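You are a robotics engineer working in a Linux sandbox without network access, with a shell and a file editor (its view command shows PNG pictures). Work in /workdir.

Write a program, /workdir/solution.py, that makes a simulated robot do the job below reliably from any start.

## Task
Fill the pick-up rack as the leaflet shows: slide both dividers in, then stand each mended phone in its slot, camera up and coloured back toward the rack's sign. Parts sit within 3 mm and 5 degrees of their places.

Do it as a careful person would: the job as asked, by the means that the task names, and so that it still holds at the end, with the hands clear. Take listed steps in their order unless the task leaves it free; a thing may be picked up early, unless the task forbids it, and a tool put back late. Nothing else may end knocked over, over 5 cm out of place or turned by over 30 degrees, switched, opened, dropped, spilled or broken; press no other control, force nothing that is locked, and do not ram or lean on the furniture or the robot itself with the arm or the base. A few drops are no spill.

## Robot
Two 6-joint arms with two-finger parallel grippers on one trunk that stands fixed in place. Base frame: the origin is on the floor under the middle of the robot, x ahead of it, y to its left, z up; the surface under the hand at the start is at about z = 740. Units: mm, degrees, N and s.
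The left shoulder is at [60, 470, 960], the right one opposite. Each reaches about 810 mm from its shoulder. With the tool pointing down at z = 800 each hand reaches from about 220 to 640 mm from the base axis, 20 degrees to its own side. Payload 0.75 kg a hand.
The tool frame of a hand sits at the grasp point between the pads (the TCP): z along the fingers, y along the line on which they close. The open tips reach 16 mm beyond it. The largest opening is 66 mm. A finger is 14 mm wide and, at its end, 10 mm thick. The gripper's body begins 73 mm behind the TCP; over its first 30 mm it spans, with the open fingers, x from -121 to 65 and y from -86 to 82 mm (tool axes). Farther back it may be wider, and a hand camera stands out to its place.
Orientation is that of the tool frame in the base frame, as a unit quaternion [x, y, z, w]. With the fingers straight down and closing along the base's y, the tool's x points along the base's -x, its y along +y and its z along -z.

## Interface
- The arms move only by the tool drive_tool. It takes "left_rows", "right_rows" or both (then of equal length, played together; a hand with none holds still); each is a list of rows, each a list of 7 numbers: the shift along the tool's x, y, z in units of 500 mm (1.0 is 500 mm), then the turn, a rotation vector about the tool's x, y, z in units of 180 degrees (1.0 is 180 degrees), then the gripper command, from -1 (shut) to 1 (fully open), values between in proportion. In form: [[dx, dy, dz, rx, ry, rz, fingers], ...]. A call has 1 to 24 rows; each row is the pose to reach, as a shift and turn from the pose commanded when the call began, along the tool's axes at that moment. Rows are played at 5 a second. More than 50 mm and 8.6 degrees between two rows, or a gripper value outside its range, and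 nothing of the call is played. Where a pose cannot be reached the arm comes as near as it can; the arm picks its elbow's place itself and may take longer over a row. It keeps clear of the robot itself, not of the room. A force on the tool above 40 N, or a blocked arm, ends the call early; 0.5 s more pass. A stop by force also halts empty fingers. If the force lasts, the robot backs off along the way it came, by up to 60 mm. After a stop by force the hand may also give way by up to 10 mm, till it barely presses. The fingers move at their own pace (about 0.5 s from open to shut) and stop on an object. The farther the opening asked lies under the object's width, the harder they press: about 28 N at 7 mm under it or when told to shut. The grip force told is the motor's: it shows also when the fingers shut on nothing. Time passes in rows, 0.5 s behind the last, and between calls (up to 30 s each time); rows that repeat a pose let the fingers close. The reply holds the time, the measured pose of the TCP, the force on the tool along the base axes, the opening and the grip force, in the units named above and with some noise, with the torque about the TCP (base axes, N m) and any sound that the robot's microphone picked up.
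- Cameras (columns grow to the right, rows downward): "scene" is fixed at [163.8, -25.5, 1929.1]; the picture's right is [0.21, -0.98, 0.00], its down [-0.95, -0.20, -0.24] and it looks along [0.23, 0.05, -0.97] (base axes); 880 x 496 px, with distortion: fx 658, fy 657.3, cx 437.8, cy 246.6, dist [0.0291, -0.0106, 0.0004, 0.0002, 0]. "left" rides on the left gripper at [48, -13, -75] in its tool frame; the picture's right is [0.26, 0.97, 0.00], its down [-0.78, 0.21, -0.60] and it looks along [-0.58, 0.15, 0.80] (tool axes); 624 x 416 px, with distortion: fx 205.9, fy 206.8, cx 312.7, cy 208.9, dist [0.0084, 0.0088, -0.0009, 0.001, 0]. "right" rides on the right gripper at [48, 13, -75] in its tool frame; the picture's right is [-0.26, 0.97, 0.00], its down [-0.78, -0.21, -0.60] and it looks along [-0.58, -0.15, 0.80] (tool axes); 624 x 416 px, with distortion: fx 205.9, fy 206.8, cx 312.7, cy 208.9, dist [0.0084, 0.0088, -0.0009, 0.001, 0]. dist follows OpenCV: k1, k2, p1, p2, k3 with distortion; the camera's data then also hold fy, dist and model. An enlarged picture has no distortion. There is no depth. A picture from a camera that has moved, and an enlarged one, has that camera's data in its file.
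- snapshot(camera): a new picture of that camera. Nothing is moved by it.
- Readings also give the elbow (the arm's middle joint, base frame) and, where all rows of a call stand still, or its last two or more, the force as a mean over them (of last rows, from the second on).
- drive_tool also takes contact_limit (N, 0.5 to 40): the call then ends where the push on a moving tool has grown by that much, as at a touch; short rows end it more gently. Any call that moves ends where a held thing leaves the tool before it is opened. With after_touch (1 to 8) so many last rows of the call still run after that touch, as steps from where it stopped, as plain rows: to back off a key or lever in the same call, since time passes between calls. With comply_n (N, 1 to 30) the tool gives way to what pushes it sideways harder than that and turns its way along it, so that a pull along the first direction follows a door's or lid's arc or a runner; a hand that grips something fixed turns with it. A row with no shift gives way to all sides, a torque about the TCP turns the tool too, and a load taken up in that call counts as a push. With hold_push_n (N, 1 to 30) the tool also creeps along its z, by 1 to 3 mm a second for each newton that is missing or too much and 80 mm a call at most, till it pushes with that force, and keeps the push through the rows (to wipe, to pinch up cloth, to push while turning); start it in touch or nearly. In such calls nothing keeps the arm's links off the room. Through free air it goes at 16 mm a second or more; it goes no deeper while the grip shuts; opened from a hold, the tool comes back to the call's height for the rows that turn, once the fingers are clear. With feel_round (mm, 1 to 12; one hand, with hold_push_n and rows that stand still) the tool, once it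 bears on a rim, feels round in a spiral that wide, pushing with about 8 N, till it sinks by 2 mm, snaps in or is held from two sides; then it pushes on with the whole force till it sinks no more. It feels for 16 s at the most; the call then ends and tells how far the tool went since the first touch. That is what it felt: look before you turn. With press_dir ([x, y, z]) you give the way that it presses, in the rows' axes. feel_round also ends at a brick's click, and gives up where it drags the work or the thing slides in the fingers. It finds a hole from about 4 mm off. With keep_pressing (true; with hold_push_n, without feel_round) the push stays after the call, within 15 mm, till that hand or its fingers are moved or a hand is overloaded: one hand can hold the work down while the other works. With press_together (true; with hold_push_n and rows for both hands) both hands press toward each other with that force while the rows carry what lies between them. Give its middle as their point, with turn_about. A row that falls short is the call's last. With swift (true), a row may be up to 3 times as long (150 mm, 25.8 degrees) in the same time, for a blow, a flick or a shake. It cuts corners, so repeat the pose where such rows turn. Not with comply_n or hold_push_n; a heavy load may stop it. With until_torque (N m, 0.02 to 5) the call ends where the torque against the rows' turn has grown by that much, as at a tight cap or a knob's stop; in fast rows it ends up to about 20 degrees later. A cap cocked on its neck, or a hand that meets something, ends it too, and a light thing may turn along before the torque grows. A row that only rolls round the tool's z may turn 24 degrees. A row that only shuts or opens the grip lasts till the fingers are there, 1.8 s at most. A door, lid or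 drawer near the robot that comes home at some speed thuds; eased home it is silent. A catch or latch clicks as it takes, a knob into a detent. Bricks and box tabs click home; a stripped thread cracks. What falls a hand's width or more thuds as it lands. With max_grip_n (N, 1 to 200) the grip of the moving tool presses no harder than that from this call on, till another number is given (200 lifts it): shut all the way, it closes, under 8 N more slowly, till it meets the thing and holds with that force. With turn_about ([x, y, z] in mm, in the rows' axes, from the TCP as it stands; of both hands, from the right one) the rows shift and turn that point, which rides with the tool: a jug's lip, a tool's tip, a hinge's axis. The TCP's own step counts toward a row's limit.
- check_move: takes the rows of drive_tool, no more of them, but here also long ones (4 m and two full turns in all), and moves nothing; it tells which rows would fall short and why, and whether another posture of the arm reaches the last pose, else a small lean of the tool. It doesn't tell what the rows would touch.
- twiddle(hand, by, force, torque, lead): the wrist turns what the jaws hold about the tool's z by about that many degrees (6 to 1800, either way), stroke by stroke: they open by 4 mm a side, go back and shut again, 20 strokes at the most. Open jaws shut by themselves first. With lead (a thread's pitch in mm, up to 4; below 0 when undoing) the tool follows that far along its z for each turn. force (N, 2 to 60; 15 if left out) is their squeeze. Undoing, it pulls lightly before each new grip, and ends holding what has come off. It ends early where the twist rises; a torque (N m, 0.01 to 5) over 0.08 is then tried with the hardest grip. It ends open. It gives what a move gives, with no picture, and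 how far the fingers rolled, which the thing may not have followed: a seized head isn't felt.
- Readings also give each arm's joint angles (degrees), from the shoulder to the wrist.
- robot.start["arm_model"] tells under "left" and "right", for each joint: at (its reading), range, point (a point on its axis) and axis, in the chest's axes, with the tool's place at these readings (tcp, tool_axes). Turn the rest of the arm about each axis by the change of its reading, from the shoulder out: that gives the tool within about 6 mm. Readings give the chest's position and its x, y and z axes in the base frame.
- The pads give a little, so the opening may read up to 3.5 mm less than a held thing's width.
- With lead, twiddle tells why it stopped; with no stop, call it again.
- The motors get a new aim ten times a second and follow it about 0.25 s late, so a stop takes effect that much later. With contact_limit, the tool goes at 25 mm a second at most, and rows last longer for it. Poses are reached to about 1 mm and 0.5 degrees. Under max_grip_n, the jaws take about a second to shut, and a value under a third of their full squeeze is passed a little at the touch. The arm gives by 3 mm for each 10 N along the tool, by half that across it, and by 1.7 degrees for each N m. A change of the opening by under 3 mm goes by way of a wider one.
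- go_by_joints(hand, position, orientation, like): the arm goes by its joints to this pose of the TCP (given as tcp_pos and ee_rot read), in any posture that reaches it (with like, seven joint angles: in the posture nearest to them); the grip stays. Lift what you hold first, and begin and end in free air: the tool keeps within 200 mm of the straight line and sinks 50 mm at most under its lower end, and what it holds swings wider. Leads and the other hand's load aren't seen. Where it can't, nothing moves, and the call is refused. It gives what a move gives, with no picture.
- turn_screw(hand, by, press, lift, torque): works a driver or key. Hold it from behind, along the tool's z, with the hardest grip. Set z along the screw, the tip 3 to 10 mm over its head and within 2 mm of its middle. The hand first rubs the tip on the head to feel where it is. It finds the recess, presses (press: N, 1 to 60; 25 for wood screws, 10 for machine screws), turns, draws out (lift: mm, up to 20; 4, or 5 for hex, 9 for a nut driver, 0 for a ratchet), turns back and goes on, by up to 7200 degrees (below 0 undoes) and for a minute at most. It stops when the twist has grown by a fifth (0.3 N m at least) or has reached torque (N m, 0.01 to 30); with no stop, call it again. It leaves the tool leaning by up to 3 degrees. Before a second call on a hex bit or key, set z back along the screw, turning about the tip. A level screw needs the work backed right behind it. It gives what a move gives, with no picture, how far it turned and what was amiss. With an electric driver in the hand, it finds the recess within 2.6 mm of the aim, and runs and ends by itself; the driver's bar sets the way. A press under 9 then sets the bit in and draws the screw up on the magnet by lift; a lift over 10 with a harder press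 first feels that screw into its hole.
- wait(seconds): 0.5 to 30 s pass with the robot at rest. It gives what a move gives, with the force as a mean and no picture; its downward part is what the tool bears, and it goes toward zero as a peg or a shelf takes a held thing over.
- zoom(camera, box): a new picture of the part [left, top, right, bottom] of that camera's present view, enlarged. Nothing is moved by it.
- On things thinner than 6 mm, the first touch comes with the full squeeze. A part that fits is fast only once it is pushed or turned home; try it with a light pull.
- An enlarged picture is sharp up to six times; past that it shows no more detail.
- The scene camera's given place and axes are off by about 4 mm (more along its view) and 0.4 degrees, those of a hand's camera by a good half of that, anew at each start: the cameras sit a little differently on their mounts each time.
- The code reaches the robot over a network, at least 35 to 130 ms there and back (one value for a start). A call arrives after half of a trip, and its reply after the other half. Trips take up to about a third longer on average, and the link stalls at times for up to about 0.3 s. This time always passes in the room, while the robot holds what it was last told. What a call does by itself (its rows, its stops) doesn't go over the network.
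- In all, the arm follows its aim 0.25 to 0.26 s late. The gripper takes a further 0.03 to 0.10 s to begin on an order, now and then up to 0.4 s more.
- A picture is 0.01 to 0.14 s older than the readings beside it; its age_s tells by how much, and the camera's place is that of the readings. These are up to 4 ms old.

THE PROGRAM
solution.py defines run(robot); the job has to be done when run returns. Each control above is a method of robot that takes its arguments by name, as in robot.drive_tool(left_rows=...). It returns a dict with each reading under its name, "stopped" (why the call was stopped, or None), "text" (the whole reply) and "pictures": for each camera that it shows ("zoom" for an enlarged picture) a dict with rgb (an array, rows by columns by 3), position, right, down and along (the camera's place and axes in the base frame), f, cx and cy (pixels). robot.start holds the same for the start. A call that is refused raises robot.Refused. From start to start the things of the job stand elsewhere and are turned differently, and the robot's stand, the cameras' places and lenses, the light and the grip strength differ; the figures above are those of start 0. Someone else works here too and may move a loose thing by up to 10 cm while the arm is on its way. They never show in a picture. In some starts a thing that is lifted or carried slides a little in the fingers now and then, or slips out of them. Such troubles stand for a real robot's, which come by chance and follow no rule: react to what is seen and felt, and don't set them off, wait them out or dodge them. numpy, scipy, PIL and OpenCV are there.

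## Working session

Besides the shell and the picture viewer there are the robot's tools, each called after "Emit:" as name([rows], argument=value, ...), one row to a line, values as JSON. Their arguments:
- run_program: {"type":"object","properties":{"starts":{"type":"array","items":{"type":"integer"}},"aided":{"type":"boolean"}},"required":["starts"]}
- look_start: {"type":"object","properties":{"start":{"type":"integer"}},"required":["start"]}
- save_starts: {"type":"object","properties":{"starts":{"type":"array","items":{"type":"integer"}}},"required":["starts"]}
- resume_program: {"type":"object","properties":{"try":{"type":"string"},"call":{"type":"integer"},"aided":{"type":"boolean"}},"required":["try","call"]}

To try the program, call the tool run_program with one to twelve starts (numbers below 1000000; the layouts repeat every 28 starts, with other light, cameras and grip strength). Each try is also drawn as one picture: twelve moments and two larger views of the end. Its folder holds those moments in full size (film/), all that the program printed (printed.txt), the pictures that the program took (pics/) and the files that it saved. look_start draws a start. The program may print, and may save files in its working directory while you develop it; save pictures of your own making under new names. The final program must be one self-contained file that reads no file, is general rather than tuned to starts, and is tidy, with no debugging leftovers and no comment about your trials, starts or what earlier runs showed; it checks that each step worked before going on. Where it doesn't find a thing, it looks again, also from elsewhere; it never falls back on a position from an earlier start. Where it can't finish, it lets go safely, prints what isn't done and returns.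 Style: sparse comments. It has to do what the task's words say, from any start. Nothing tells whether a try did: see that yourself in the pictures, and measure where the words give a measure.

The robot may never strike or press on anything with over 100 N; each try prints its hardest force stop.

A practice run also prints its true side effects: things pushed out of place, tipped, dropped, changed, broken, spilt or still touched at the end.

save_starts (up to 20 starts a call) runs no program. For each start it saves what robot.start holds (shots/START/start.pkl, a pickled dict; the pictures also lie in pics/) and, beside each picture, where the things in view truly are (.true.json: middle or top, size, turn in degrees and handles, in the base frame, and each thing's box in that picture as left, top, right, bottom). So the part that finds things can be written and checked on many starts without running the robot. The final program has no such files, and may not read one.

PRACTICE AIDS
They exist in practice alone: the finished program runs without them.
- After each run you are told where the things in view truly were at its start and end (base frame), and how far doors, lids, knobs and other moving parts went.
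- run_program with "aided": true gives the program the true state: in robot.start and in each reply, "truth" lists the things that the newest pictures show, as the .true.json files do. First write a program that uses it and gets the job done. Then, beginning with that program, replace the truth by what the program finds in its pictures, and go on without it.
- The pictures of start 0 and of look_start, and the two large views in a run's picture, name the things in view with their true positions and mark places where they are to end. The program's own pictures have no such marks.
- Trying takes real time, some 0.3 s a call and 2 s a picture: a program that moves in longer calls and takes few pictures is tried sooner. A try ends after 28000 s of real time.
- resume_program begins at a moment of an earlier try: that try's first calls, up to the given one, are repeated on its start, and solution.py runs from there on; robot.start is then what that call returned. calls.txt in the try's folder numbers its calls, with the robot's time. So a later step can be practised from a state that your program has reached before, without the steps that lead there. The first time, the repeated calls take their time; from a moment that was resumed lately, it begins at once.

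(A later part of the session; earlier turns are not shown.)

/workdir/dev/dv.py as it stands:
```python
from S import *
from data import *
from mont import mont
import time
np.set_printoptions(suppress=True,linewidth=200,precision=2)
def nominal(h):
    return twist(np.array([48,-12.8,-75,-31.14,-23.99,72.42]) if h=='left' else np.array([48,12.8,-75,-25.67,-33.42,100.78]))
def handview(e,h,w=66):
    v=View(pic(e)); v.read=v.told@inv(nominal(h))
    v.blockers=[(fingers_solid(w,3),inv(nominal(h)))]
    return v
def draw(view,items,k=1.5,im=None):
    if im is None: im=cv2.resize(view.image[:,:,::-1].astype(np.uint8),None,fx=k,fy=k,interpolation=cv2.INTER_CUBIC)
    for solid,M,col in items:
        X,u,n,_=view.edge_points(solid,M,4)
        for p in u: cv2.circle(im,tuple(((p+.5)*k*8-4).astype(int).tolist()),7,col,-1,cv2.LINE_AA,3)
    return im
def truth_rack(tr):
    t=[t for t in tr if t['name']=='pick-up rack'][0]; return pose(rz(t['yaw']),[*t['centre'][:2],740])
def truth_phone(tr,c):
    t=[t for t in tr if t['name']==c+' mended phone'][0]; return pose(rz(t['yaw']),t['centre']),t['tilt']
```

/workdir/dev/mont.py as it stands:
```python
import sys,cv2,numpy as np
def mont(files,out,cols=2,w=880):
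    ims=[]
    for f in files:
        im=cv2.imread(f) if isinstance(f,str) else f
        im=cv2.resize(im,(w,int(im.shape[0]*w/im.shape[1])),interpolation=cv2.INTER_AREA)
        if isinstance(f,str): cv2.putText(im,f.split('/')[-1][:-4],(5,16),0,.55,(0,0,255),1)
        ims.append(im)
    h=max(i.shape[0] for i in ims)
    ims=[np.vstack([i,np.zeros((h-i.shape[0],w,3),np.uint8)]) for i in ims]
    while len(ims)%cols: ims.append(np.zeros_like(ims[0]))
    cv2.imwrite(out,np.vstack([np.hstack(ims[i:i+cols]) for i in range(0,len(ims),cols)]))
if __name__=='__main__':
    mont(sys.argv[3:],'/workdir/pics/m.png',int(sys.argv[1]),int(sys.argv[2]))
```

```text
start 8: the program ran to its end; ended at 1396 s after 1120 calls; force stops 0; side effects: none; picture: runs/018_start8/film.png
truly, at the start (base frame, mm): pick-up rack middle [591.0, -259.0, 788.0], turned 59.0 degrees; rack divider middle [370.0, -54.0, 796.0], turned -88.0 degrees; rack divider middle [372.0, -94.0, 796.0], turned -88.0 degrees; white mended phone middle [378.0, 198.0, 755.0], turned -88.0 degrees; blue mended phone middle [543.0, 223.0, 755.0], turned 83.0 degrees; orange mended phone middle [378.0, 18.0, 755.0], turned -89.0 degrees; green mended phone middle [532.0, 43.0, 755.0], turned -96.0 degrees; pink mended phone middle [352.0, 322.0, 752.0], turned 99.0 degrees; black mended phone middle [563.0, 343.0, 752.0], turned 77.0 degrees; red mended phone middle [338.0, -241.0, 744.0], turned -83.0 degrees; yellow mended phone middle [537.0, 133.0, 755.0], turned -96.0 degrees; purple mended phone middle [526.0, -46.0, 755.0], turned -92.0 degrees; short phone mat middle [378.0, 153.0, 745.0], turned -90.0 degrees; divider stand middle [371.0, -75.0, 752.0], turned -88.0 degrees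; long phone mat middle [537.0, 133.0, 745.0], turned -94.0 degrees; charger middle [328.0, 434.0, 750.0], turned -94.0 degrees
truly, at the end (base frame, mm): pick-up rack middle [591.0, -259.0, 788.0], turned 59.0 degrees; rack divider middle [570.0, -294.0, 800.0], turned 59.0 degrees; rack divider middle [613.0, -223.0, 800.0], turned 59.0 degrees; white mended phone middle [515.0, -312.0, 846.0], turned 59.0 degrees; blue mended phone middle [559.0, -235.0, 846.0], turned 60.0 degrees; orange mended phone middle [599.0, -166.0, 846.0], turned 59.0 degrees; green mended phone middle [548.0, -331.0, 828.0], turned 60.0 degrees; pink mended phone middle [590.0, -258.0, 828.0], turned 59.0 degrees; black mended phone middle [633.0, -187.0, 828.0], turned 59.0 degrees; red mended phone middle [583.0, -350.0, 810.0], turned 60.0 degrees; yellow mended phone middle [626.0, -279.0, 810.0], turned 60.0 degrees; purple mended phone middle [669.0, -208.0, 810.0], turned 59.0 degrees; mailer right front ear middle [317.0, 705.0, 741.0], turned to -0.0 degrees (shut 90.0, open 0.0); mailer right outer wall middle [405.0, 694.0, 741.0], turned to -0.0 degrees (shut 90.0, open 0.0); mailer front wall middle [316.0, 825.0, 741.0], turned to 0.0 degrees (shut 90.0, open 0.0); mailer right wall top middle [405.0, 658.0, 741.0], turned to 0.0 degrees (shut 90.0, open 0.0)
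truly, parts that move: mailer right front ear turns from 90 (shut) to 0 (open) degrees: -0 at the start, -0 to -0 on the way, -0 at the end; mailer right outer wall turns from 90 (shut) to 0 (open) degrees: -0 at the start, -0 to -0 on the way, -0 at the end; mailer front wall turns from 90 (shut) to 0 (open) degrees: 0 at the start, 0 to 0 on the way, 0 at the end; mailer right wall top turns from 90 (shut) to 0 (open) degrees: 0 at the start, 0 to 0 on the way, 0 at the end
Trying again: the fingers do not get round the black phone.
Leaving it for later: the fingers do not get round the black phone.
Trying again: the fingers do not get round the pink phone.
Trying again: the fingers do not get round the pink phone.
Trying again: the fingers do not get round the pink phone.
Trying again: the fingers do not get round the pink phone.
Trying again: the fingers do not get round the pink phone.
Leaving it for later: the fingers do not get round the pink phone.
Trying again: the fingers do not get round the green phone.
Trying again: the fingers do not get round the black phone.
Trying again: the fingers do not get round the black phone.
Trying again: the fingers do not get round the black phone.
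Trying again: the fingers do not get round the pink phone.
The rack is filled.
calls 1120 real 1677 sim 1395.9

start 3: the program ran to its end; ended at 848 s after 691 calls; force stops 0; side effects: none; picture: runs/018_start3/film.png
truly, at the start (base frame, mm): pick-up rack middle [512.0, -281.0, 788.0], turned 171.0 degrees; rack divider middle [332.0, -85.0, 796.0], turned -113.0 degrees; rack divider middle [317.0, -122.0, 796.0], turned -113.0 degrees; white mended phone middle [349.0, 253.0, 755.0], turned -87.0 degrees; blue mended phone middle [532.0, 265.0, 755.0], turned 87.0 degrees; orange mended phone middle [352.0, 73.0, 755.0], turned -88.0 degrees; green mended phone middle [582.0, 81.0, 755.0], turned -102.0 degrees; pink mended phone middle [333.0, 366.0, 754.0], turned 148.0 degrees; black mended phone middle [503.0, 413.0, 746.0], turned -90.0 degrees; red mended phone middle [350.0, 163.0, 755.0], turned 92.0 degrees; yellow mended phone middle [532.0, 175.0, 755.0], turned -92.0 degrees; purple mended phone middle [485.0, -115.0, 744.0], turned -22.0 degrees; short phone mat middle [350.0, 208.0, 745.0], turned -89.0 degrees; long phone mat middle [532.0, 175.0, 745.0], turned -90.0 degrees; divider stand middle [324.0, -105.0, 752.0], turned -113.0 degrees; charger middle [328.0, 484.0, 750.0], turned -94.0 degrees
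truly, at the end (base frame, mm): pick-up rack middle [512.0, -281.0, 788.0], turned 171.0 degrees; rack divider middle [471.0, -274.0, 800.0], turned 171.0 degrees; rack divider middle [554.0, -287.0, 800.0], turned 171.0 degrees; white mended phone middle [587.0, -333.0, 846.0], turned 171.0 degrees; blue mended phone middle [505.0, -320.0, 846.0], turned 171.0 degrees; orange mended phone middle [423.0, -308.0, 846.0], turned 171.0 degrees; green mended phone middle [594.0, -293.0, 828.0], turned 171.0 degrees; pink mended phone middle [511.0, -282.0, 828.0], turned 171.0 degrees; black mended phone middle [432.0, -267.0, 828.0], turned 171.0 degrees; red mended phone middle [602.0, -254.0, 810.0], turned 171.0 degrees; yellow mended phone middle [519.0, -243.0, 810.0], turned 171.0 degrees; purple mended phone middle [436.0, -228.0, 810.0], turned 171.0 degrees; mailer right wall top middle [405.0, 708.0, 741.0], turned to 0.0 degrees (shut 90.0, open 0.0); mailer right inner wall middle [405.0, 673.0, 741.0], turned to 0.0 degrees (shut 90.0, open 0.0); mailer right outer wall middle [405.0, 744.0, 741.0], turned to -0.0 degrees (shut 90.0, open 0.0); wrapped phone middle [370.0, 575.0, 748.0], turned -88.0 degrees
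truly, parts that move: mailer right wall top turns from 90 (shut) to 0 (open) degrees: 0 at the start, 0 to 0 on the way, 0 at the end; mailer right inner wall turns from 90 (shut) to 0 (open) degrees: 0 at the start, 0 to 0 on the way, 0 at the end; mailer right outer wall turns from 90 (shut) to 0 (open) degrees: -0 at the start, -0 to -0 on the way, -0 at the end; mailer right front ear turns from 90 (shut) to 0 (open) degrees: -0 at the start, -0 to -0 on the way, -0 at the end
Trying again: the fingers do not get round the black phone.
Trying again: the fingers do not get round the black phone.
The rack is filled.
calls 691 real 1078 sim 848.4

start 4: the program ran to its end; ended at 1172 s after 924 calls; force stops 0; side effects: none; picture: runs/018_start4/film.png
truly, at the start (base frame, mm): pick-up rack middle [542.0, -399.0, 788.0], turned 24.0 degrees; rack divider middle [408.0, -107.0, 796.0], turned -113.0 degrees; rack divider middle [392.0, -144.0, 796.0], turned -113.0 degrees; white mended phone middle [368.0, 161.0, 755.0], turned -71.0 degrees; blue mended phone middle [626.0, 123.0, 755.0], turned 85.0 degrees; orange mended phone middle [321.0, -305.0, 744.0], turned 15.0 degrees; green mended phone middle [619.0, -56.0, 755.0], turned -94.0 degrees; pink mended phone middle [341.0, 247.0, 755.0], turned -71.0 degrees; black mended phone middle [708.0, 237.0, 751.0], turned -80.0 degrees; red mended phone middle [395.0, 75.0, 755.0], turned 108.0 degrees; yellow mended phone middle [623.0, 33.0, 755.0], turned -94.0 degrees; purple mended phone middle [582.0, -166.0, 754.0], turned -96.0 degrees; short phone mat middle [381.0, 118.0, 745.0], turned -73.0 degrees; divider stand middle [399.0, -127.0, 752.0], turned -113.0 degrees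; long phone mat middle [623.0, 33.0, 745.0], turned -92.0 degrees; charger middle [328.0, 334.0, 750.0], turned -94.0 degrees
truly, at the end (base frame, mm): pick-up rack middle [542.0, -399.0, 788.0], turned 24.0 degrees; rack divider middle [580.0, -382.0, 800.0], turned 24.0 degrees; rack divider middle [505.0, -416.0, 800.0], turned 24.0 degrees; white mended phone middle [451.0, -395.0, 846.0], turned 24.0 degrees; blue mended phone middle [526.0, -363.0, 846.0], turned 24.0 degrees; orange mended phone middle [601.0, -328.0, 846.0], turned 24.0 degrees; green mended phone middle [466.0, -432.0, 828.0], turned 24.0 degrees; pink mended phone middle [541.0, -399.0, 828.0], turned 24.0 degrees; black mended phone middle [617.0, -366.0, 828.0], turned 24.0 degrees; red mended phone middle [481.0, -470.0, 810.0], turned 24.0 degrees; yellow mended phone middle [556.0, -437.0, 810.0], turned 24.0 degrees; purple mended phone middle [633.0, -401.0, 810.0], turned 24.0 degrees; mailer front wall middle [316.0, 725.0, 741.0], turned to 0.0 degrees (shut 90.0, open 0.0); mailer right front ear middle [317.0, 605.0, 741.0], turned to -0.0 degrees (shut 90.0, open 0.0); mailer middle [405.0, 725.0, 741.0], turned -90.0 degrees; mailer right outer wall middle [405.0, 594.0, 741.0], turned to -0.0 degrees (shut 90.0, open 0.0)
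truly, parts that move: mailer front wall turns from 90 (shut) to 0 (open) degrees: 0 at the start, 0 to 0 on the way, 0 at the end; mailer right front ear turns from 90 (shut) to 0 (open) degrees: -0 at the start, -0 to -0 on the way, -0 at the end; mailer right outer wall turns from 90 (shut) to 0 (open) degrees: -0 at the start, -0 to -0 on the way, -0 at the end; mailer right inner wall turns from 90 (shut) to 0 (open) degrees: 0 at the start, 0 to 0 on the way, 0 at the end; mailer right wall top turns from 90 (shut) to 0 (open) degrees: 0 at the start, 0 to 0 on the way, 0 at the end
Trying again: the orange phone is not where it was.
Trying again: the fingers do not get round the orange phone.
Trying again: the fingers do not get round the green phone.
Trying again: the yellow phone is not where it was.
The rack is filled.
calls 924 real 1390 sim 1172.0

start 6: the program ran to its end; ended at 1203 s after 915 calls; force stops 1, the hardest at 40 N; side effects: none; picture: runs/018_start6/film.png
truly, at the start (base frame, mm): pick-up rack middle [593.0, -415.0, 788.0], turned -92.0 degrees; rack divider middle [380.0, -166.0, 796.0], turned -86.0 degrees; rack divider middle [384.0, -206.0, 796.0], turned -86.0 degrees; white mended phone middle [364.0, 85.0, 755.0], turned -83.0 degrees; blue mended phone middle [578.0, 52.0, 755.0], turned -95.0 degrees; orange mended phone middle [379.0, -95.0, 755.0], turned -84.0 degrees; green mended phone middle [551.0, -135.0, 755.0], turned -104.0 degrees; pink mended phone middle [356.0, 174.0, 755.0], turned -83.0 degrees; black mended phone middle [640.0, 148.0, 754.0], turned 105.0 degrees; red mended phone middle [317.0, -12.0, 754.0], turned -85.0 degrees; yellow mended phone middle [570.0, -47.0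, 755.0], turned -104.0 degrees; purple mended phone middle [373.0, -462.0, 744.0], turned 100.0 degrees; short phone mat middle [368.0, 40.0, 745.0], turned -85.0 degrees; divider stand middle [382.0, -188.0, 752.0], turned -86.0 degrees; charger middle [328.0, 284.0, 750.0], turned -94.0 degrees; long phone mat middle [570.0, -47.0, 745.0], turned -102.0 degrees
truly, at the end (base frame, mm): pick-up rack middle [594.0, -415.0, 788.0], turned -92.0 degrees; rack divider middle [596.0, -373.0, 800.0], turned -92.0 degrees; rack divider middle [593.0, -457.0, 800.0], turned -92.0 degrees; white mended phone middle [637.0, -334.0, 846.0], turned -93.0 degrees; blue mended phone middle [634.0, -417.0, 846.0], turned -93.0 degrees; orange mended phone middle [631.0, -502.0, 846.0], turned -92.0 degrees; green mended phone middle [599.0, -332.0, 828.0], turned -93.0 degrees; pink mended phone middle [594.0, -414.0, 828.0], turned -92.0 degrees; black mended phone middle [590.0, -499.0, 828.0], turned -92.0 degrees; red mended phone middle [558.0, -330.0, 810.0], turned -92.0 degrees; yellow mended phone middle [570.0, -48.0, 755.0], turned -103.0 degrees; purple mended phone middle [549.0, -498.0, 810.0], turned -92.0 degrees; mailer front wall middle [316.0, 675.0, 741.0], turned to 0.0 degrees (shut 90.0, open 0.0); mailer left front ear middle [317.0, 795.0, 741.0], turned to -0.0 degrees (shut 90.0, open 0.0); mailer middle [405.0, 675.0, 741.0], turned -90.0 degrees; mailer right front ear middle [317.0, 555.0, 741.0], turned to -0.0 degrees (shut 90.0, open 0.0)
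truly, parts that move: mailer front wall turns from 90 (shut) to 0 (open) degrees: 0 at the start, 0 to 0 on the way, 0 at the end; mailer left front ear turns from 90 (shut) to 0 (open) degrees: -0 at the start, -0 to -0 on the way, -0 at the end; mailer right front ear turns from 90 (shut) to 0 (open) degrees: -0 at the start, -0 to -0 on the way, -0 at the end; mailer left outer wall turns from 90 (shut) to 0 (open) degrees: -0 at the start, -0 to -0 on the way, -0 at the end; mailer right back ear turns from 90 (shut) to 0 (open) degrees: 0 at the start, 0 to 0 on the way, 0 at the end; mailer right wall top turns from 90 (shut) to 0 (open) degrees: 0 at the start, 0 to 0 on the way, 0 at the end; mailer right lid wing turns from 90 (shut) to 0 (open) degrees: 0 at the start, 0 to 0 on the way, 0 at the end; mailer right outer wall turns from 90 (shut) to 0 (open) degrees: -0 at the start, -0 to -0 on the way, -0 at the end
Trying again: the purple phone is not to be seen.
Trying again: the yellow phone is not where it was.
Trying again: the yellow phone is not where it was.
Trying again: the yellow phone is not where it was.
Trying again: the yellow phone is not where it was.
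Trying again: the yellow phone is not where it was.
Leaving it for later: the yellow phone is not where it was.
Trying again: the yellow phone is not where it was.
Trying again: the yellow phone is not where it was.
Trying again: the yellow phone is not where it was.
Trying again: the yellow phone is not where it was.
Trying again: the yellow phone is not where it was.
Leaving it for later: the yellow phone is not where it was.
Not in place: yellow phone.
calls 915 real 1448 sim 1202.5

start 7: the program ran to its end; ended at 1000 s after 756 calls; force stops 0; side effects: none; picture: runs/018_start7/film.png
truly, at the start (base frame, mm): pick-up rack middle [530.0, -202.0, 788.0], turned -5.0 degrees; rack divider middle [333.0, -33.0, 796.0], turned -102.0 degrees; rack divider middle [325.0, -72.0, 796.0], turned -102.0 degrees; white mended phone middle [361.0, 217.0, 755.0], turned -91.0 degrees; blue mended phone middle [617.0, 212.0, 751.0], turned -85.0 degrees; orange mended phone middle [352.0, 38.0, 755.0], turned -92.0 degrees; green mended phone middle [530.0, 26.0, 755.0], turned -91.0 degrees; pink mended phone middle [356.0, 328.0, 755.0], turned 109.0 degrees; black mended phone middle [526.0, 295.0, 755.0], turned 88.0 degrees; red mended phone middle [357.0, 127.0, 755.0], turned 88.0 degrees; yellow mended phone middle [528.0, 116.0, 755.0], turned -91.0 degrees; purple mended phone middle [549.0, -54.0, 755.0], turned 92.0 degrees; short phone mat middle [359.0, 172.0, 745.0], turned -93.0 degrees; divider stand middle [329.0, -54.0, 752.0], turned -102.0 degrees; long phone mat middle [528.0, 116.0, 745.0], turned -89.0 degrees; boxed cable middle [425.0, 435.0, 748.0], turned -87.0 degrees
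truly, at the end (base frame, mm): pick-up rack middle [530.0, -202.0, 788.0], turned -5.0 degrees; rack divider middle [489.0, -198.0, 800.0], turned -5.0 degrees; rack divider middle [571.0, -206.0, 800.0], turned -5.0 degrees; white mended phone middle [452.0, -156.0, 846.0], turned -5.0 degrees; blue mended phone middle [532.0, -161.0, 846.0], turned -4.0 degrees; orange mended phone middle [615.0, -171.0, 846.0], turned -5.0 degrees; green mended phone middle [448.0, -196.0, 828.0], turned -5.0 degrees; pink mended phone middle [530.0, -202.0, 828.0], turned -5.0 degrees; black mended phone middle [614.0, -209.0, 828.0], turned -3.0 degrees; red mended phone middle [442.0, -235.0, 810.0], turned -5.0 degrees; yellow mended phone middle [526.0, -242.0, 810.0], turned -4.0 degrees; purple mended phone middle [610.0, -247.0, 810.0], turned -5.0 degrees; mailer right front ear middle [317.0, 705.0, 741.0], turned to -0.0 degrees (shut 90.0, open 0.0); mailer right outer wall middle [405.0, 694.0, 741.0], turned to -0.0 degrees (shut 90.0, open 0.0); mailer right wall top middle [405.0, 658.0, 741.0], turned to 0.0 degrees (shut 90.0, open 0.0); mailer front wall middle [316.0, 825.0, 741.0], turned to 0.0 degrees (shut 90.0, open 0.0)
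truly, parts that move: mailer right front ear turns from 90 (shut) to 0 (open) degrees: -0 at the start, -0 to -0 on the way, -0 at the end; mailer right outer wall turns from 90 (shut) to 0 (open) degrees: -0 at the start, -0 to -0 on the way, -0 at the end; mailer right wall top turns from 90 (shut) to 0 (open) degrees: 0 at the start, 0 to 0 on the way, 0 at the end; mailer front wall turns from 90 (shut) to 0 (open) degrees: 0 at the start, 0 to 0 on the way, 0 at the end
The rack is filled.
calls 756 real 1173 sim 1000.2

start 11: the program ran to its end; ended at 1182 s after 956 calls; force stops 0; side effects: none; picture: runs/018_start11/film.png
truly, at the start (base frame, mm): pick-up rack middle [561.0, -438.0, 788.0], turned -16.0 degrees; rack divider middle [386.0, -198.0, 796.0], turned -83.0 degrees; rack divider middle [391.0, -237.0, 796.0], turned -83.0 degrees; white mended phone middle [383.0, 135.0, 755.0], turned -85.0 degrees; blue mended phone middle [631.0, 30.0, 755.0], turned 75.0 degrees; orange mended phone middle [392.0, -45.0, 755.0], turned -86.0 degrees; green mended phone middle [594.0, -146.0, 755.0], turned -104.0 degrees; pink mended phone middle [379.0, 224.0, 755.0], turned -85.0 degrees; black mended phone middle [649.0, 118.0, 755.0], turned 75.0 degrees; red mended phone middle [387.0, 45.0, 755.0], turned 94.0 degrees; yellow mended phone middle [613.0, -58.0, 755.0], turned -104.0 degrees; purple mended phone middle [576.0, -234.0, 755.0], turned -100.0 degrees; divider stand middle [388.0, -219.0, 752.0], turned -83.0 degrees; short phone mat middle [385.0, 90.0, 745.0], turned -87.0 degrees; charger middle [378.0, 334.0, 750.0], turned -94.0 degrees
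truly, at the end (base frame, mm): pick-up rack middle [562.0, -438.0, 788.0], turned -16.0 degrees; rack divider middle [521.0, -426.0, 800.0], turned -16.0 degrees; rack divider middle [601.0, -449.0, 800.0], turned -16.0 degrees; white mended phone middle [493.0, -376.0, 846.0], turned -16.0 degrees; blue mended phone middle [572.0, -399.0, 846.0], turned -16.0 degrees; orange mended phone middle [656.0, -422.0, 846.0], turned -17.0 degrees; green mended phone middle [482.0, -413.0, 828.0], turned -16.0 degrees; pink mended phone middle [561.0, -437.0, 828.0], turned -16.0 degrees; black mended phone middle [649.0, 118.0, 755.0], turned 75.0 degrees; red mended phone middle [470.0, -455.0, 810.0], turned -16.0 degrees; yellow mended phone middle [613.0, -58.0, 755.0], turned -104.0 degrees; purple mended phone middle [634.0, -500.0, 810.0], turned -16.0 degrees; mailer front wall middle [366.0, 725.0, 741.0], turned to 0.0 degrees (shut 90.0, open 0.0); mailer right front ear middle [367.0, 605.0, 741.0], turned to -0.0 degrees (shut 90.0, open 0.0); mailer middle [455.0, 725.0, 741.0], turned -90.0 degrees; mailer left front ear middle [367.0, 845.0, 741.0], turned to -0.0 degrees (shut 90.0, open 0.0)
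truly, parts that move: mailer front wall turns from 90 (shut) to 0 (open) degrees: 0 at the start, 0 to 0 on the way, 0 at the end; mailer right front ear turns from 90 (shut) to 0 (open) degrees: -0 at the start, -0 to -0 on the way, -0 at the end; mailer left front ear turns from 90 (shut) to 0 (open) degrees: -0 at the start, -0 to -0 on the way, -0 at the end; mailer right inner wall turns from 90 (shut) to 0 (open) degrees: 0 at the start, 0 to 0 on the way, 0 at the end; mailer right wall top turns from 90 (shut) to 0 (open) degrees: 0 at the start, 0 to 0 on the way, 0 at the end
Leaving it for later: no way to take the yellow phone to its place.
Trying again: the black phone is not where it was.
Trying again: the black phone is not where it was.
Trying again: the black phone is not where it was.
Trying again: the black phone is not where it was.
Trying again: the black phone is not where it was.
Leaving it for later: the black phone is not where it was.
Trying again: no way to take the yellow phone to its place.
Trying again: no way to take the yellow phone to its place.
Trying again: no way to take the yellow phone to its place.
Trying again: no way to take the yellow phone to its place.
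Trying again: no way to take the yellow phone to its place.
Leaving it for later: no way to take the yellow phone to its place.
Not in place: black phone, yellow phone.
calls 956 real 1614 sim 1165.1

start 12: the program ran to its end; ended at 930 s after 675 calls; force stops 0; side effects: none; picture: runs/018_start12/film.png
truly, at the start (base frame, mm): pick-up rack middle [385.0, -297.0, 788.0], turned 177.0 degrees; rack divider middle [379.0, -95.0, 796.0], turned -90.0 degrees; rack divider middle [379.0, -135.0, 796.0], turned -90.0 degrees; white mended phone middle [386.0, 159.0, 755.0], turned -92.0 degrees; blue mended phone middle [639.0, 164.0, 755.0], turned -95.0 degrees; orange mended phone middle [374.0, -20.0, 755.0], turned -93.0 degrees; green mended phone middle [622.0, -363.0, 744.0], turned -171.0 degrees; pink mended phone middle [336.0, 275.0, 753.0], turned 46.0 degrees; black mended phone middle [629.0, 276.0, 755.0], turned 173.0 degrees; red mended phone middle [380.0, 70.0, 755.0], turned 87.0 degrees; yellow mended phone middle [553.0, 23.0, 755.0], turned -161.0 degrees; purple mended phone middle [547.0, -103.0, 755.0], turned 91.0 degrees; short phone mat middle [383.0, 114.0, 745.0], turned -94.0 degrees; divider stand middle [379.0, -117.0, 752.0], turned -90.0 degrees; long phone mat middle [586.0, 79.0, 745.0], turned -96.0 degrees; charger middle [328.0, 384.0, 750.0], turned -94.0 degrees
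truly, at the end (base frame, mm): pick-up rack middle [385.0, -297.0, 788.0], turned 177.0 degrees; rack divider middle [428.0, -300.0, 800.0], turned 177.0 degrees; rack divider middle [344.0, -295.0, 800.0], turned 177.0 degrees; white mended phone middle [467.0, -342.0, 846.0], turned 178.0 degrees; blue mended phone middle [385.0, -338.0, 846.0], turned 177.0 degrees; orange mended phone middle [299.0, -333.0, 846.0], turned 177.0 degrees; green mended phone middle [470.0, -302.0, 828.0], turned 177.0 degrees; pink mended phone middle [385.0, -297.0, 828.0], turned 177.0 degrees; black mended phone middle [301.0, -293.0, 828.0], turned 176.0 degrees; red mended phone middle [472.0, -263.0, 810.0], turned 178.0 degrees; yellow mended phone middle [388.0, -256.0, 810.0], turned 177.0 degrees; purple mended phone middle [304.0, -251.0, 810.0], turned 177.0 degrees; mailer right front ear middle [317.0, 655.0, 741.0], turned to -0.0 degrees (shut 90.0, open 0.0); mailer front wall middle [316.0, 775.0, 741.0], turned to 0.0 degrees (shut 90.0, open 0.0); mailer right outer wall middle [405.0, 644.0, 741.0], turned to -0.0 degrees (shut 90.0, open 0.0); mailer middle [405.0, 775.0, 741.0], turned -90.0 degrees
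truly, parts that move: mailer right front ear turns from 90 (shut) to 0 (open) degrees: -0 at the start, -0 to -0 on the way, -0 at the end; mailer front wall turns from 90 (shut) to 0 (open) degrees: 0 at the start, 0 to 0 on the way, 0 at the end; mailer right outer wall turns from 90 (shut) to 0 (open) degrees: -0 at the start, -0 to -0 on the way, -0 at the end; mailer right back ear turns from 90 (shut) to 0 (open) degrees: 0 at the start, 0 to 0 on the way, 0 at the end; mailer right lid wing turns from 90 (shut) to 0 (open) degrees: 0 at the start, 0 to 0 on the way, 0 at the end
Trying again: the green phone is not where it was.
Trying again: the fingers do not get round the green phone.
Trying again: the fingers do not get round the green phone.
Trying again: the fingers do not get round the green phone.
The rack is filled.
calls 675 real 1149 sim 930.2

start 13: the program ran to its end; ended at 954 s after 716 calls; force stops 0; side effects: none; picture: runs/018_start13/film.png
truly, at the start (base frame, mm): pick-up rack middle [439.0, -276.0, 788.0], turned 0.0 degrees; rack divider middle [336.0, -131.0, 796.0], turned -105.0 degrees; rack divider middle [326.0, -170.0, 796.0], turned -105.0 degrees; white mended phone middle [359.0, 152.0, 755.0], turned -83.0 degrees; blue mended phone middle [526.0, 117.0, 755.0], turned 90.0 degrees; orange mended phone middle [375.0, -27.0, 755.0], turned -84.0 degrees; green mended phone middle [536.0, -63.0, 755.0], turned -89.0 degrees; pink mended phone middle [397.0, 279.0, 753.0], turned -55.0 degrees; black mended phone middle [570.0, 242.0, 753.0], turned -62.0 degrees; red mended phone middle [367.0, 63.0, 755.0], turned 96.0 degrees; yellow mended phone middle [531.0, 27.0, 755.0], turned -89.0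 degrees; purple mended phone middle [627.0, -153.0, 751.0], turned -99.0 degrees; short phone mat middle [363.0, 108.0, 745.0], turned -85.0 degrees; divider stand middle [330.0, -152.0, 752.0], turned -105.0 degrees; long phone mat middle [531.0, 27.0, 745.0], turned -87.0 degrees; charger middle [328.0, 384.0, 750.0], turned -94.0 degrees
truly, at the end (base frame, mm): pick-up rack middle [439.0, -276.0, 788.0], turned 0.0 degrees; rack divider middle [481.0, -276.0, 800.0], turned 0.0 degrees; rack divider middle [398.0, -275.0, 800.0], turned 0.0 degrees; white mended phone middle [356.0, -237.0, 846.0], turned 0.0 degrees; blue mended phone middle [439.0, -236.0, 846.0], turned 0.0 degrees; orange mended phone middle [522.0, -236.0, 846.0], turned 0.0 degrees; green mended phone middle [355.0, -277.0, 828.0], turned 0.0 degrees; pink mended phone middle [438.0, -274.0, 828.0], turned 0.0 degrees; black mended phone middle [522.0, -274.0, 828.0], turned 0.0 degrees; red mended phone middle [355.0, -315.0, 810.0], turned 0.0 degrees; yellow mended phone middle [439.0, -315.0, 810.0], turned 0.0 degrees; purple mended phone middle [523.0, -314.0, 810.0], turned 0.0 degrees; mailer right front ear middle [317.0, 655.0, 741.0], turned to -0.0 degrees (shut 90.0, open 0.0); mailer front wall middle [316.0, 775.0, 741.0], turned to 0.0 degrees (shut 90.0, open 0.0); mailer right outer wall middle [405.0, 644.0, 741.0], turned to -0.0 degrees (shut 90.0, open 0.0); mailer middle [405.0, 775.0, 741.0], turned -90.0 degrees
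truly, parts that move: mailer right front ear turns from 90 (shut) to 0 (open) degrees: -0 at the start, -0 to -0 on the way, -0 at the end; mailer front wall turns from 90 (shut) to 0 (open) degrees: 0 at the start, 0 to 0 on the way, 0 at the end; mailer right outer wall turns from 90 (shut) to 0 (open) degrees: -0 at the start, -0 to -0 on the way, -0 at the end; mailer right inner wall turns from 90 (shut) to 0 (open) degrees: 0 at the start, 0 to 0 on the way, 0 at the end; mailer right wall top turns from 90 (shut) to 0 (open) degrees: 0 at the start, 0 to 0 on the way, 0 at the end; mailer right back ear turns from 90 (shut) to 0 (open) degrees: 0 at the start, 0 to 0 on the way, 0 at the end; mailer right lid wing turns from 90 (shut) to 0 (open) degrees: 0 at the start, 0 to 0 on the way, 0 at the end
Trying again: the fingers do not get round the yellow phone.
The rack is filled.
calls 716 real 1181 sim 953.7

start 1: the program ran to its end; ended at 1571 s after 1203 calls; force stops 0; side effects: none; picture: runs/018_start1/film.png
truly, at the start (base frame, mm): pick-up rack middle [518.0, -257.0, 788.0], turned -64.0 degrees; rack divider middle [318.0, -81.0, 796.0], turned -59.0 degrees; rack divider middle [338.0, -115.0, 796.0], turned -59.0 degrees; white mended phone middle [362.0, 214.0, 755.0], turned -89.0 degrees; blue mended phone middle [608.0, 239.0, 755.0], turned 82.0 degrees; orange mended phone middle [359.0, 34.0, 755.0], turned -90.0 degrees; green mended phone middle [594.0, 60.0, 755.0], turned -97.0 degrees; pink mended phone middle [364.0, 304.0, 755.0], turned -89.0 degrees; black mended phone middle [615.0, 329.0, 755.0], turned 82.0 degrees; red mended phone middle [360.0, 124.0, 755.0], turned 90.0 degrees; yellow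 mended phone middle [601.0, 150.0, 755.0], turned -97.0 degrees; purple mended phone middle [586.0, -30.0, 755.0], turned -93.0 degrees; divider stand middle [329.0, -99.0, 752.0], turned -59.0 degrees; short phone mat middle [361.0, 169.0, 745.0], turned -91.0 degrees
truly, at the end (base frame, mm): pick-up rack middle [520.0, -256.0, 788.0], turned -64.0 degrees; rack divider middle [538.0, -293.0, 800.0], turned -64.0 degrees; rack divider middle [501.0, -217.0, 800.0], turned -64.0 degrees; white mended phone middle [520.0, -164.0, 846.0], turned -64.0 degrees; blue mended phone middle [557.0, -239.0, 846.0], turned -64.0 degrees; orange mended phone middle [591.0, -313.0, 846.0], turned -64.0 degrees; green mended phone middle [482.0, -181.0, 828.0], turned -64.0 degrees; pink mended phone middle [518.0, -256.0, 828.0], turned -64.0 degrees; black mended phone middle [557.0, -332.0, 828.0], turned -64.0 degrees; red mended phone middle [446.0, -198.0, 810.0], turned -64.0 degrees; yellow mended phone middle [483.0, -271.0, 810.0], turned -64.0 degrees; purple mended phone middle [520.0, -349.0, 810.0], turned -64.0 degrees; mailer right front ear middle [317.0, 705.0, 741.0], turned to -0.0 degrees (shut 90.0, open 0.0); mailer right outer wall middle [405.0, 694.0, 741.0], turned to -0.0 degrees (shut 90.0, open 0.0); mailer right wall top middle [405.0, 658.0, 741.0], turned to 0.0 degrees (shut 90.0, open 0.0); mailer front wall middle [316.0, 825.0, 741.0], turned to 0.0 degrees (shut 90.0, open 0.0)
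truly, parts that move: mailer right front ear turns from 90 (shut) to 0 (open) degrees: -0 at the start, -0 to -0 on the way, -0 at the end; mailer right outer wall turns from 90 (shut) to 0 (open) degrees: -0 at the start, -0 to -0 on the way, -0 at the end; mailer right wall top turns from 90 (shut) to 0 (open) degrees: 0 at the start, 0 to 0 on the way, 0 at the end; mailer front wall turns from 90 (shut) to 0 (open) degrees: 0 at the start, 0 to 0 on the way, 0 at the end; mailer right inner wall turns from 90 (shut) to 0 (open) degrees: 0 at the start, 0 to 0 on the way, 0 at the end
Trying again: the right divider does not come to its place.
Trying again: the blue phone has left the left hand.
Trying again: the blue phone has left the left hand.
Trying again: the fingers do not get round the blue phone.
Trying again: the fingers do not get round the blue phone.
Trying again: the fingers do not get round the blue phone.
Leaving it for later: the fingers do not get round the blue phone.
Trying again: the green phone has left the left hand.
Trying again: the yellow phone is not to be seen.
Trying again: the yellow phone is not to be seen.
The rack is filled.
calls 1203 real 2011 sim 1571.1
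```

```bash
cd /workdir/runs; for s in 2 6 11 10 4 12; do echo == $s; grep -B2 'phone is not where' 018_start$s/dbg.txt | grep ' f[0-9]' | sed -e 's/  */ /g' | cut -c1-150 | head -6; done
```

```text
== 2
 f355 c501 left green phone q 0.41 col 0.8 plain 0.68 end 0.00 d [ 0.1 0.3 -0.4 -0.3 0.2 -0.2] err [ 1.5 3.6 -0.4] yaw 0.0 (tilt 9/10)
 f356 c501 left green phone q 0.41 col 0.8 plain 0.68 end 0.00 d [ 0.1 0.3 -0.4 -0.3 0.3 -0.2] err [ 1.5 3.6 -0.4] yaw -0.0 (tilt 9/10)
 f367 c517 left green phone q 0.42 col 0.9 plain 0.67 end 0.00 d [-0.6 -0.5 0.1 -0.4 0.1 -0.2] err [1.4 3.2 0.6] yaw -0.1 (tilt 9/10)
 f368 c517 left green phone q 0.43 col 0.9 plain 0.69 end 0.00 d [-0.6 -0.5 0.1 -0.4 0.1 -0.3] err [1.4 3.2 0.6] yaw -0.2 (tilt 9/10)
 f380 c533 left green phone q 0.42 col 0.8 plain 0.63 end 0.00 d [ 0.9 -0.7 -0.9 -0.3 0.3 -0.2] err [ 2.1 3.5 -0.2] yaw 0.0 (tilt 9/10)
 f381 c533 left green phone q 0.42 col 0.8 plain 0.63 end 0.00 d [ 0.9 -0.7 -0.9 -0.3 0.3 -0.2] err [ 2. 3.5 -0.2] yaw 0.0 (tilt 9/10)
== 6
 f376 c598 left yellow phone q 0.44 col 0.5 plain 0.99 end 3.71 d [-0.2 0.9 -0.2 0. -0. 0. ] err [3.6 7.1 0.9] yaw 0.2 (tilt 1/0)
 f377 c598 left yellow phone q 0.44 col 0.5 plain 0.99 end 3.71 d [-0.2 0.9 -0.2 0.1 -0. 0. ] err [3.6 7.1 0.9] yaw 0.2 (tilt 1/0)
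 f384 c611 left yellow phone q 0.45 col 0.5 plain 0.99 end 3.66 d [-0.2 1.2 -0.4 0.1 0. 0. ] err [3.9 7.1 1.1] yaw 0.2 (tilt 1/0)
 f385 c611 left yellow phone q 0.46 col 0.5 plain 0.99 end 3.65 d [-0.2 1.2 -0.4 0.1 0. -0. ] err [3.9 7.1 1.1] yaw 0.2 (tilt 1/0)
 f392 c624 left yellow phone q 0.44 col 0.5 plain 0.99 end 3.73 d [-0.4 0.9 -0.1 0. 0.1 0.2] err [4.2 7.7 1.1] yaw 0.4 (tilt 1/0)
 f393 c624 left yellow phone q 0.39 col 0.5 plain 0.99 end 3.74 d [-0.5 0.9 -0.1 0.1 0.1 0.2] err [4.1 7.8 1.1] yaw 0.4 (tilt 1/0)
== 11
 f186 c333 left black phone q 0.35 col 0.3 plain 0.82 end 3.60 d [ 1.6 7.4 -2.3 -10.1 13.8 0.1] err [-8.8 6.3 -3. ] yaw 3.5 (tilt 4/0)
 f187 c333 left black phone q 0.32 col 0.3 plain 0.83 end 3.56 d [ 0.7 17.3 2.2 -8.2 11. -3.9] err [-18.4 6. 2.2] yaw -0.4 (tilt 3/0)
 f199 c347 left black phone q 0.50 col 0.5 plain 0.96 end 1.64 d [ 2.5 -4.2 0.1 -5.3 10.7 -2. ] err [ 3.2 4.6 -1.9] yaw 2.5 (tilt 3/0)
 f200 c347 left black phone q 0.37 col 0.4 plain 0.91 end 3.40 d [ 0.1 19.6 5.4 -7.7 14.6 -4.1] err [-20.1 5. 5.7] yaw 0.5 (tilt 2/0)
 f212 c361 left black phone q 0.45 col 0.5 plain 0.83 end 3.51 d [ 4.7 9.7 -0.6 -10.1 13.2 -4.1] err [-9.9 9.1 -0.3] yaw 0.1 (tilt 2/0)
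 f213 c361 left black phone q 0.41 col 0.5 plain 0.92 end 3.35 d [ 1.1 19. 5.9 -8. 15.4 -4.1] err [-19.2 5.7 6.3] yaw 0.5 (tilt 3/0)
== 10
 f321 c505 left green phone q 0.45 col 0.4 plain 0.60 end 3.76 d [-0.7 0.6 -0.2 0.3 0.1 0.2] err [ 2.8 3.7 -3.3] yaw -0.2 (tilt 0/0)
 f322 c505 left green phone q 0.45 col 0.4 plain 0.62 end 3.76 d [-0.7 0.6 -0.2 0.3 0.1 0.2] err [ 2.8 3.7 -3.3] yaw -0.2 (tilt 0/0)
 f335 c522 left green phone q 0.48 col 0.4 plain 0.67 end 3.74 d [ 0.5 0.3 -0.5 0.3 -0.1 -0.1] err [ 2.5 3.4 -3.6] yaw -0.4 (tilt 0/0)
 f336 c522 left green phone q 0.48 col 0.4 plain 0.67 end 3.74 d [ 0.5 0.3 -0.5 0.3 -0.1 -0.1] err [ 2.5 3.4 -3.6] yaw -0.4 (tilt 0/0)
 f349 c539 left green phone q 0.50 col 0.4 plain 0.66 end 3.70 d [-1.3 0.8 -1.2 0.2 -0. -0.1] err [ 2.8 4.2 -3.9] yaw -0.5 (tilt 0/0)
 f350 c539 left green phone q 0.49 col 0.4 plain 0.57 end 3.70 d [-1.2 0.8 -1.1 0.2 -0. -0.1] err [ 2.8 4.1 -3.9] yaw -0.6 (tilt 0/0)
== 4
 f076 c133 right orange phone q 0.00 col 6.3 plain 0.44 end -0.72 d [ 0.2 0. 0. 0. -0. -0. ] err [25.1 72.7 -1.9] yaw -0.3 (tilt 0/0)
 f077 c133 right orange phone q 0.00 col 5.7 plain 0.39 end -2.73 d [-5.3 -0. 0.1 0. 0. 0.7] err [19.8 71.3 -1.8] yaw 0.3 (tilt 0/0)
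 f487 c801 left yellow phone q 0.49 col 0.6 plain 0.99 end 0.00 d [0. 1.1 0.2 0.4 0. 0. ] err [3. 8.2 1.6] yaw 0.8 (tilt 1/0)
 f488 c801 left yellow phone q 0.49 col 0.6 plain 0.99 end 0.00 d [0. 1.1 0.2 0.4 0. 0. ] err [3. 8.2 1.6] yaw 0.8 (tilt 1/0)
== 12
 f174 c282 right green phone q 0.01 col 1.6 plain 0.21 end -0.22 d [-5.1 -1.2 0.6 -0. 0.3 0.1] err [-33.7 43.1 -0.9] yaw -0.0 (tilt 1/0)
 f175 c282 right green phone q 0.23 col 1.3 plain 0.15 end -0.79 d [-22.4 3.4 3.2 0.2 0.7 -1.2] err [-15.8 41.2 1.3] yaw -1.4 (tilt 1/0)
```

```bash
cd /workdir/runs; python3 ../dev/mont.py 3 520 018_start2/f355_c501.jpg 018_start6/f376_c598.jpg 018_start11/f199_c347.jpg 018_start10/f321_c505.jpg 018_start4/f487_c801.jpg 018_start11/f186_c333.jpg
```

```text
(no output)
```

View /workdir/pics/m.png

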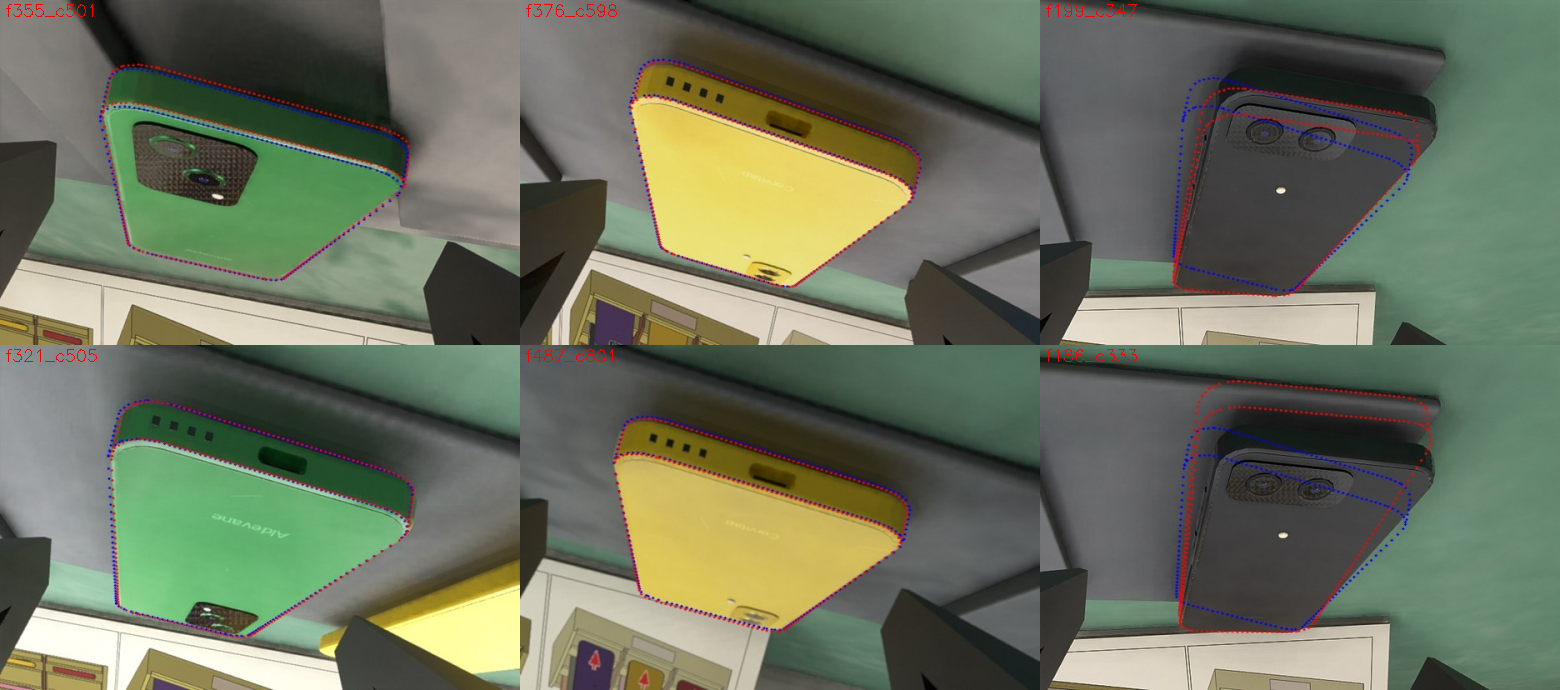

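```bash
cd /workdir/runs; for s in 0 11 2; do echo == $s; grep -v '^    ' 018_start$s/dbg.txt | grep -E 'no way|MOVED|HOLD|> pick' | uniq -c | sed -e 's/  */ /g' | cut -c1-130 | grep -v HOLD | head -22; done; cat ../dev/rp.py ../dev/replay.py ../dev/t59.py
```

```text
== 0
 1 > pick 81 t 89.8 right divider
 1 > pick 120 t 150.8 left divider
 1 > pick 151 t 190.5 orange phone
 1 > pick 177 t 213.3 orange phone
 1 MOVED c238 orange mended phone [549.0, -132.0, 848.0] 83.0 -> [549.0, -135.0, 846.0] 82.0 tilt 90
 1 > pick 269 t 324.5 blue phone
 1 > pick 337 t 406.6 white phone
 1 > pick 391 t 485.1 black phone
 1 MOVED c395 black mended phone [679.0, 368.0, 751.0] -83.0 -> [774.0, 388.0, 744.0] -76.0 tilt 0
 1 > pick 407 t 505.0 black phone
 1 MOVED c520 black mended phone [437.0, -233.0, 762.0] -21.0 -> [435.0, -234.0, 744.0] -20.0 tilt 180
 1 > pick 534 t 679.4 pink phone
 1 > pick 556 t 703.1 pink phone
 1 > pick 580 t 729.2 pink phone
 1 > pick 601 t 751.0 pink phone
 1 > pick 622 t 771.8 pink phone
 1 > pick 643 t 792.8 pink phone
 1 > pick 688 t 856.3 green phone
 1 MOVED c734 green mended phone [568.0, -301.0, 836.0] 83.0 -> [567.0, -298.0, 828.0] 83.0 tilt 90
 1 > pick 753 t 951.9 purple phone
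 1 Trying again: no way to take the purple phone to its place.
 1 > pick 762 t 951.9 purple phone
== 11
 1 > pick 71 t 70.8 right divider
 1 > pick 103 t 124.2 left divider
 1 > pick 135 t 170.4 orange phone
 1 > pick 191 t 246.7 blue phone
 1 > pick 285 t 369.7 white phone
 1 > pick 331 t 432.6 black phone
 1 > pick 345 t 444.5 black phone
 1 > pick 359 t 459.3 black phone
 1 > pick 373 t 474.4 black phone
 1 > pick 387 t 490.1 black phone
 1 > pick 401 t 505.0 black phone
 1 > pick 404 t 520.5 pink phone
 1 MOVED c477 blue mended phone [571.0, -399.0, 847.0] -16.0 -> [571.0, -403.0, 847.0] -16.0 tilt 93
 1 MOVED c480 blue mended phone [571.0, -403.0, 847.0] -16.0 -> [572.0, -399.0, 846.0] -16.0 tilt 90
 1 > pick 488 t 619.4 green phone
 1 > pick 607 t 773.2 purple phone
 1 > pick 695 t 897.1 yellow phone
 1 Trying again: no way to take the yellow phone to its place.
 1 > pick 703 t 897.1 yellow phone
 1 Trying again: no way to take the yellow phone to its place.
 1 > pick 711 t 897.1 yellow phone
 1 Trying again: no way to take the yellow phone to its place.
== 2
 1 > pick 73 t 76.4 right divider
 1 > pick 105 t 129.8 left divider
 1 > pick 139 t 179.3 orange phone
 1 > pick 201 t 259.3 blue phone
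 1 > pick 254 t 323.3 white phone
 1 > pick 341 t 420.2 black phone
 1 MOVED c382 label [538.0, 370.0, 815.0] -90.0 -> [532.0, 369.0, 815.0] -95.0 tilt 0
 1 MOVED c391 label feeder [581.0, 370.0, 777.0] -90.0 -> [575.0, 365.0, 777.0] -95.0 tilt 0
 1 MOVED c394 black mended phone [751.0, 211.0, 794.0] -81.0 -> [765.0, 201.0, 744.0] -69.0 tilt 0
 1 > pick 407 t 515.5 black phone
 1 Trying again: no way to take the black phone to its place.
 1 > pick 416 t 515.5 black phone
 1 Trying again: no way to take the black phone to its place.
 1 > pick 425 t 515.5 black phone
 1 Leaving it for later: no way to take the black phone to its place.
 1 > pick 425 t 515.5 pink phone
 1 > pick 496 t 610.8 green phone
 1 > pick 512 t 629.3 green phone
 1 > pick 528 t 648.3 green phone
 1 > pick 544 t 669.8 green phone
 1 > pick 560 t 691.1 green phone
 1 > pick 576 t 712.4 green phone
from replay import *
import sys
ims=[]
for a in sys.argv[1:]:
    d,ns=a.split(':'); d=d if '_' in d else '016_start'+d
    for e in entries(d):
        if str(e['n']) in ns.split(','):
            v=view_of(d,e); f=refit(v,e); s=solid_of(e)
            print(d,e['n'],'old %.2f new %.2f'%(e['fit'][1],f.quality),untwist(inv(e['fit'][0])@f.M),'sd',np.sqrt(np.diag(inv(f.information+inv(e['args'][1]@e['args'][1].T)))))
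            im=draw(v,[(s,e['fit'][0],(255,0,0)),(s,f.M,(0,0,255))],1); cv2.putText(im,str(e['n']),(5,20),0,.7,(0,0,255),2); ims.append(im)
mont(ims,'/workdir/pics/m.png',3,640)
from dv import *
import json,glob,pickle
_pics={}
def entries(d): return [e for e in pickle.load(open(f'/workdir/runs/{d}/log.pkl','rb')) if 'fit' in e]
def view_of(d,e):
    if d not in _pics: _pics[d]=[(f[:-5],json.load(open(f))) for f in glob.glob(f"/workdir/runs/{d}/pics/*_zoom.json")]
    f,j=min(_pics[d],key=lambda p:abs(p[1]['f']-e['f'])+abs(p[1]['cx']-e['c'][0])+abs(e['told'][:3,3]-p[1]['position']).sum()+1e-4*abs(int(p[0].split('/')[-1].split('_')[0])-e['call'])); j=dict(j)
    assert abs(j['f']-e['f'])<.2
    j['rgb']=cv2.imread(f+'.png')[:,:,::-1]
    v=View(j,e['gain']); v.T=e['T']; v.q=e['q']; v.camera=e['camera']
    v.blockers=[(RACK if isinstance(s,str) else Solid(s),M) for s,M in e['blockers']]
    return v
def solid_of(e): return {'R':RACK,'P':PHONE,'D':DIVIDER}[e['kind']] if isinstance(e['kind'],str) else Solid(e['kind'])
def refit(v,e): return fit_rack(v,*e['args']) if solid_of(e) is RACK else fit_outline(v,solid_of(e),*e['args'])
if __name__=='__main__':
    import sys
    d=sys.argv[1]; ims=[]
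    for e in entries(d):
        if str(e['n']) in sys.argv[2:]:
            v=view_of(d,e); f=refit(v,e); s=solid_of(e)
            print(e['n'],'old %.2f new %.2f'%(e['fit'][1],f.quality),'col %.1f'%unlike(tone(v.colour_of(s,f.M)),tone(e['args'][-1])) if s is not RACK else '',untwist(inv(e['args'][0])@f.M),'sd',np.sqrt(np.diag(inv(f.information+1e-4*np.eye(6)))))
            im=draw(v,[(s,e['args'][0],(255,0,0)),(s,f.M,(0,0,255))],1); cv2.putText(im,str(e['n']),(5,20),0,.7,(0,0,255),2); ims.append(im)
    mont(ims,'/workdir/pics/m.png',3,600)
# replays logged outline fits; compares errors with the logged ones, by kind of look
from replay import *
import re,sys,multiprocessing as mp,collections
def collect(runs):
    cases=[]
    for d in runs:
        es={e['n']:e for e in entries(d)}; mode=''; seen=set()
        for l in open(f'/workdir/runs/{d}/dbg.txt'):
            if l.startswith(' > '): mode=l.split()[1]
            m=re.match(r'  f(\d+) c\d+ (\w+) (\w+ (phone|divider)) q (\S+) .*d \[.*?\] err \[(.*?)\] yaw (\S+)',l)
            if not m: continue
            e=es[int(m.group(1))]; err=np.array([float(x) for x in m.group(6).split()])
            if abs(err).max()>20 or (m.group(4)=='divider' and abs(float(m.group(7)))>90) or (e['call'],m.group(3)) in seen: continue
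            seen.add((e['call'],m.group(3)))
            mid=[0,0,52*(m.group(4)=='divider')]
            e['mid']=mid; e['true']=apply(e['T']@e['fit'][0],mid)-err; e['d']=d; e['name']=m.group(3)
            e['cat']=m.group(4)+' '+('scene' if e['camera']=='scene' else mode); cases.append(e)
    return cases
def one(e):
    v=view_of(e['d'],e); f=refit(v,e)
    return [e['fit'][1],f.quality,*(apply(e['T']@e['fit'][0],e['mid'])-e['true']),*(apply(e['T']@f.M,e['mid'])-e['true'])]
if __name__=='__main__':
    cases=collect(['017_start%d'%k for k in (1,5,10,9,0,2)])
    by=collections.defaultdict(list)
    for e in cases: by[e['cat']].append(e)
    cases=sum([v[::max(1,len(v)//70)] for k,v in by.items() if len(sys.argv)<2 or sys.argv[1] in k],[])
    R=np.array(mp.Pool(2).map(one,cases,8)); pickle.dump((cases,R),open('r59.pkl','wb'))
    for cat in sorted({e['cat'] for e in cases}):
        k=[i for i,e in enumerate(cases) if e['cat']==cat]; r=R[k]
        a,b=r[:,2:5].copy(),r[:,5:8].copy()
        for d in {(cases[i]['d'],cases[i]['camera']) for i in k}:
            j=[n for n,i in enumerate(k) if (cases[i]['d'],cases[i]['camera'])==d]; m=np.median(np.r_[a[j],b[j]],0); a[j]-=m; b[j]-=m
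        a,b=np.linalg.norm(a,axis=1),np.linalg.norm(b,axis=1)
        print('%-20s n %3d q %.3f -> %.3f  min %.2f -> %.2f  err %.2f -> %.2f  better %d worse %d'%(cat,len(k),*r[:,:2].mean(0),*r[:,:2].min(0),a.mean(),b.mean(),(a-b>1).sum(),(b-a>1).sum()))
```

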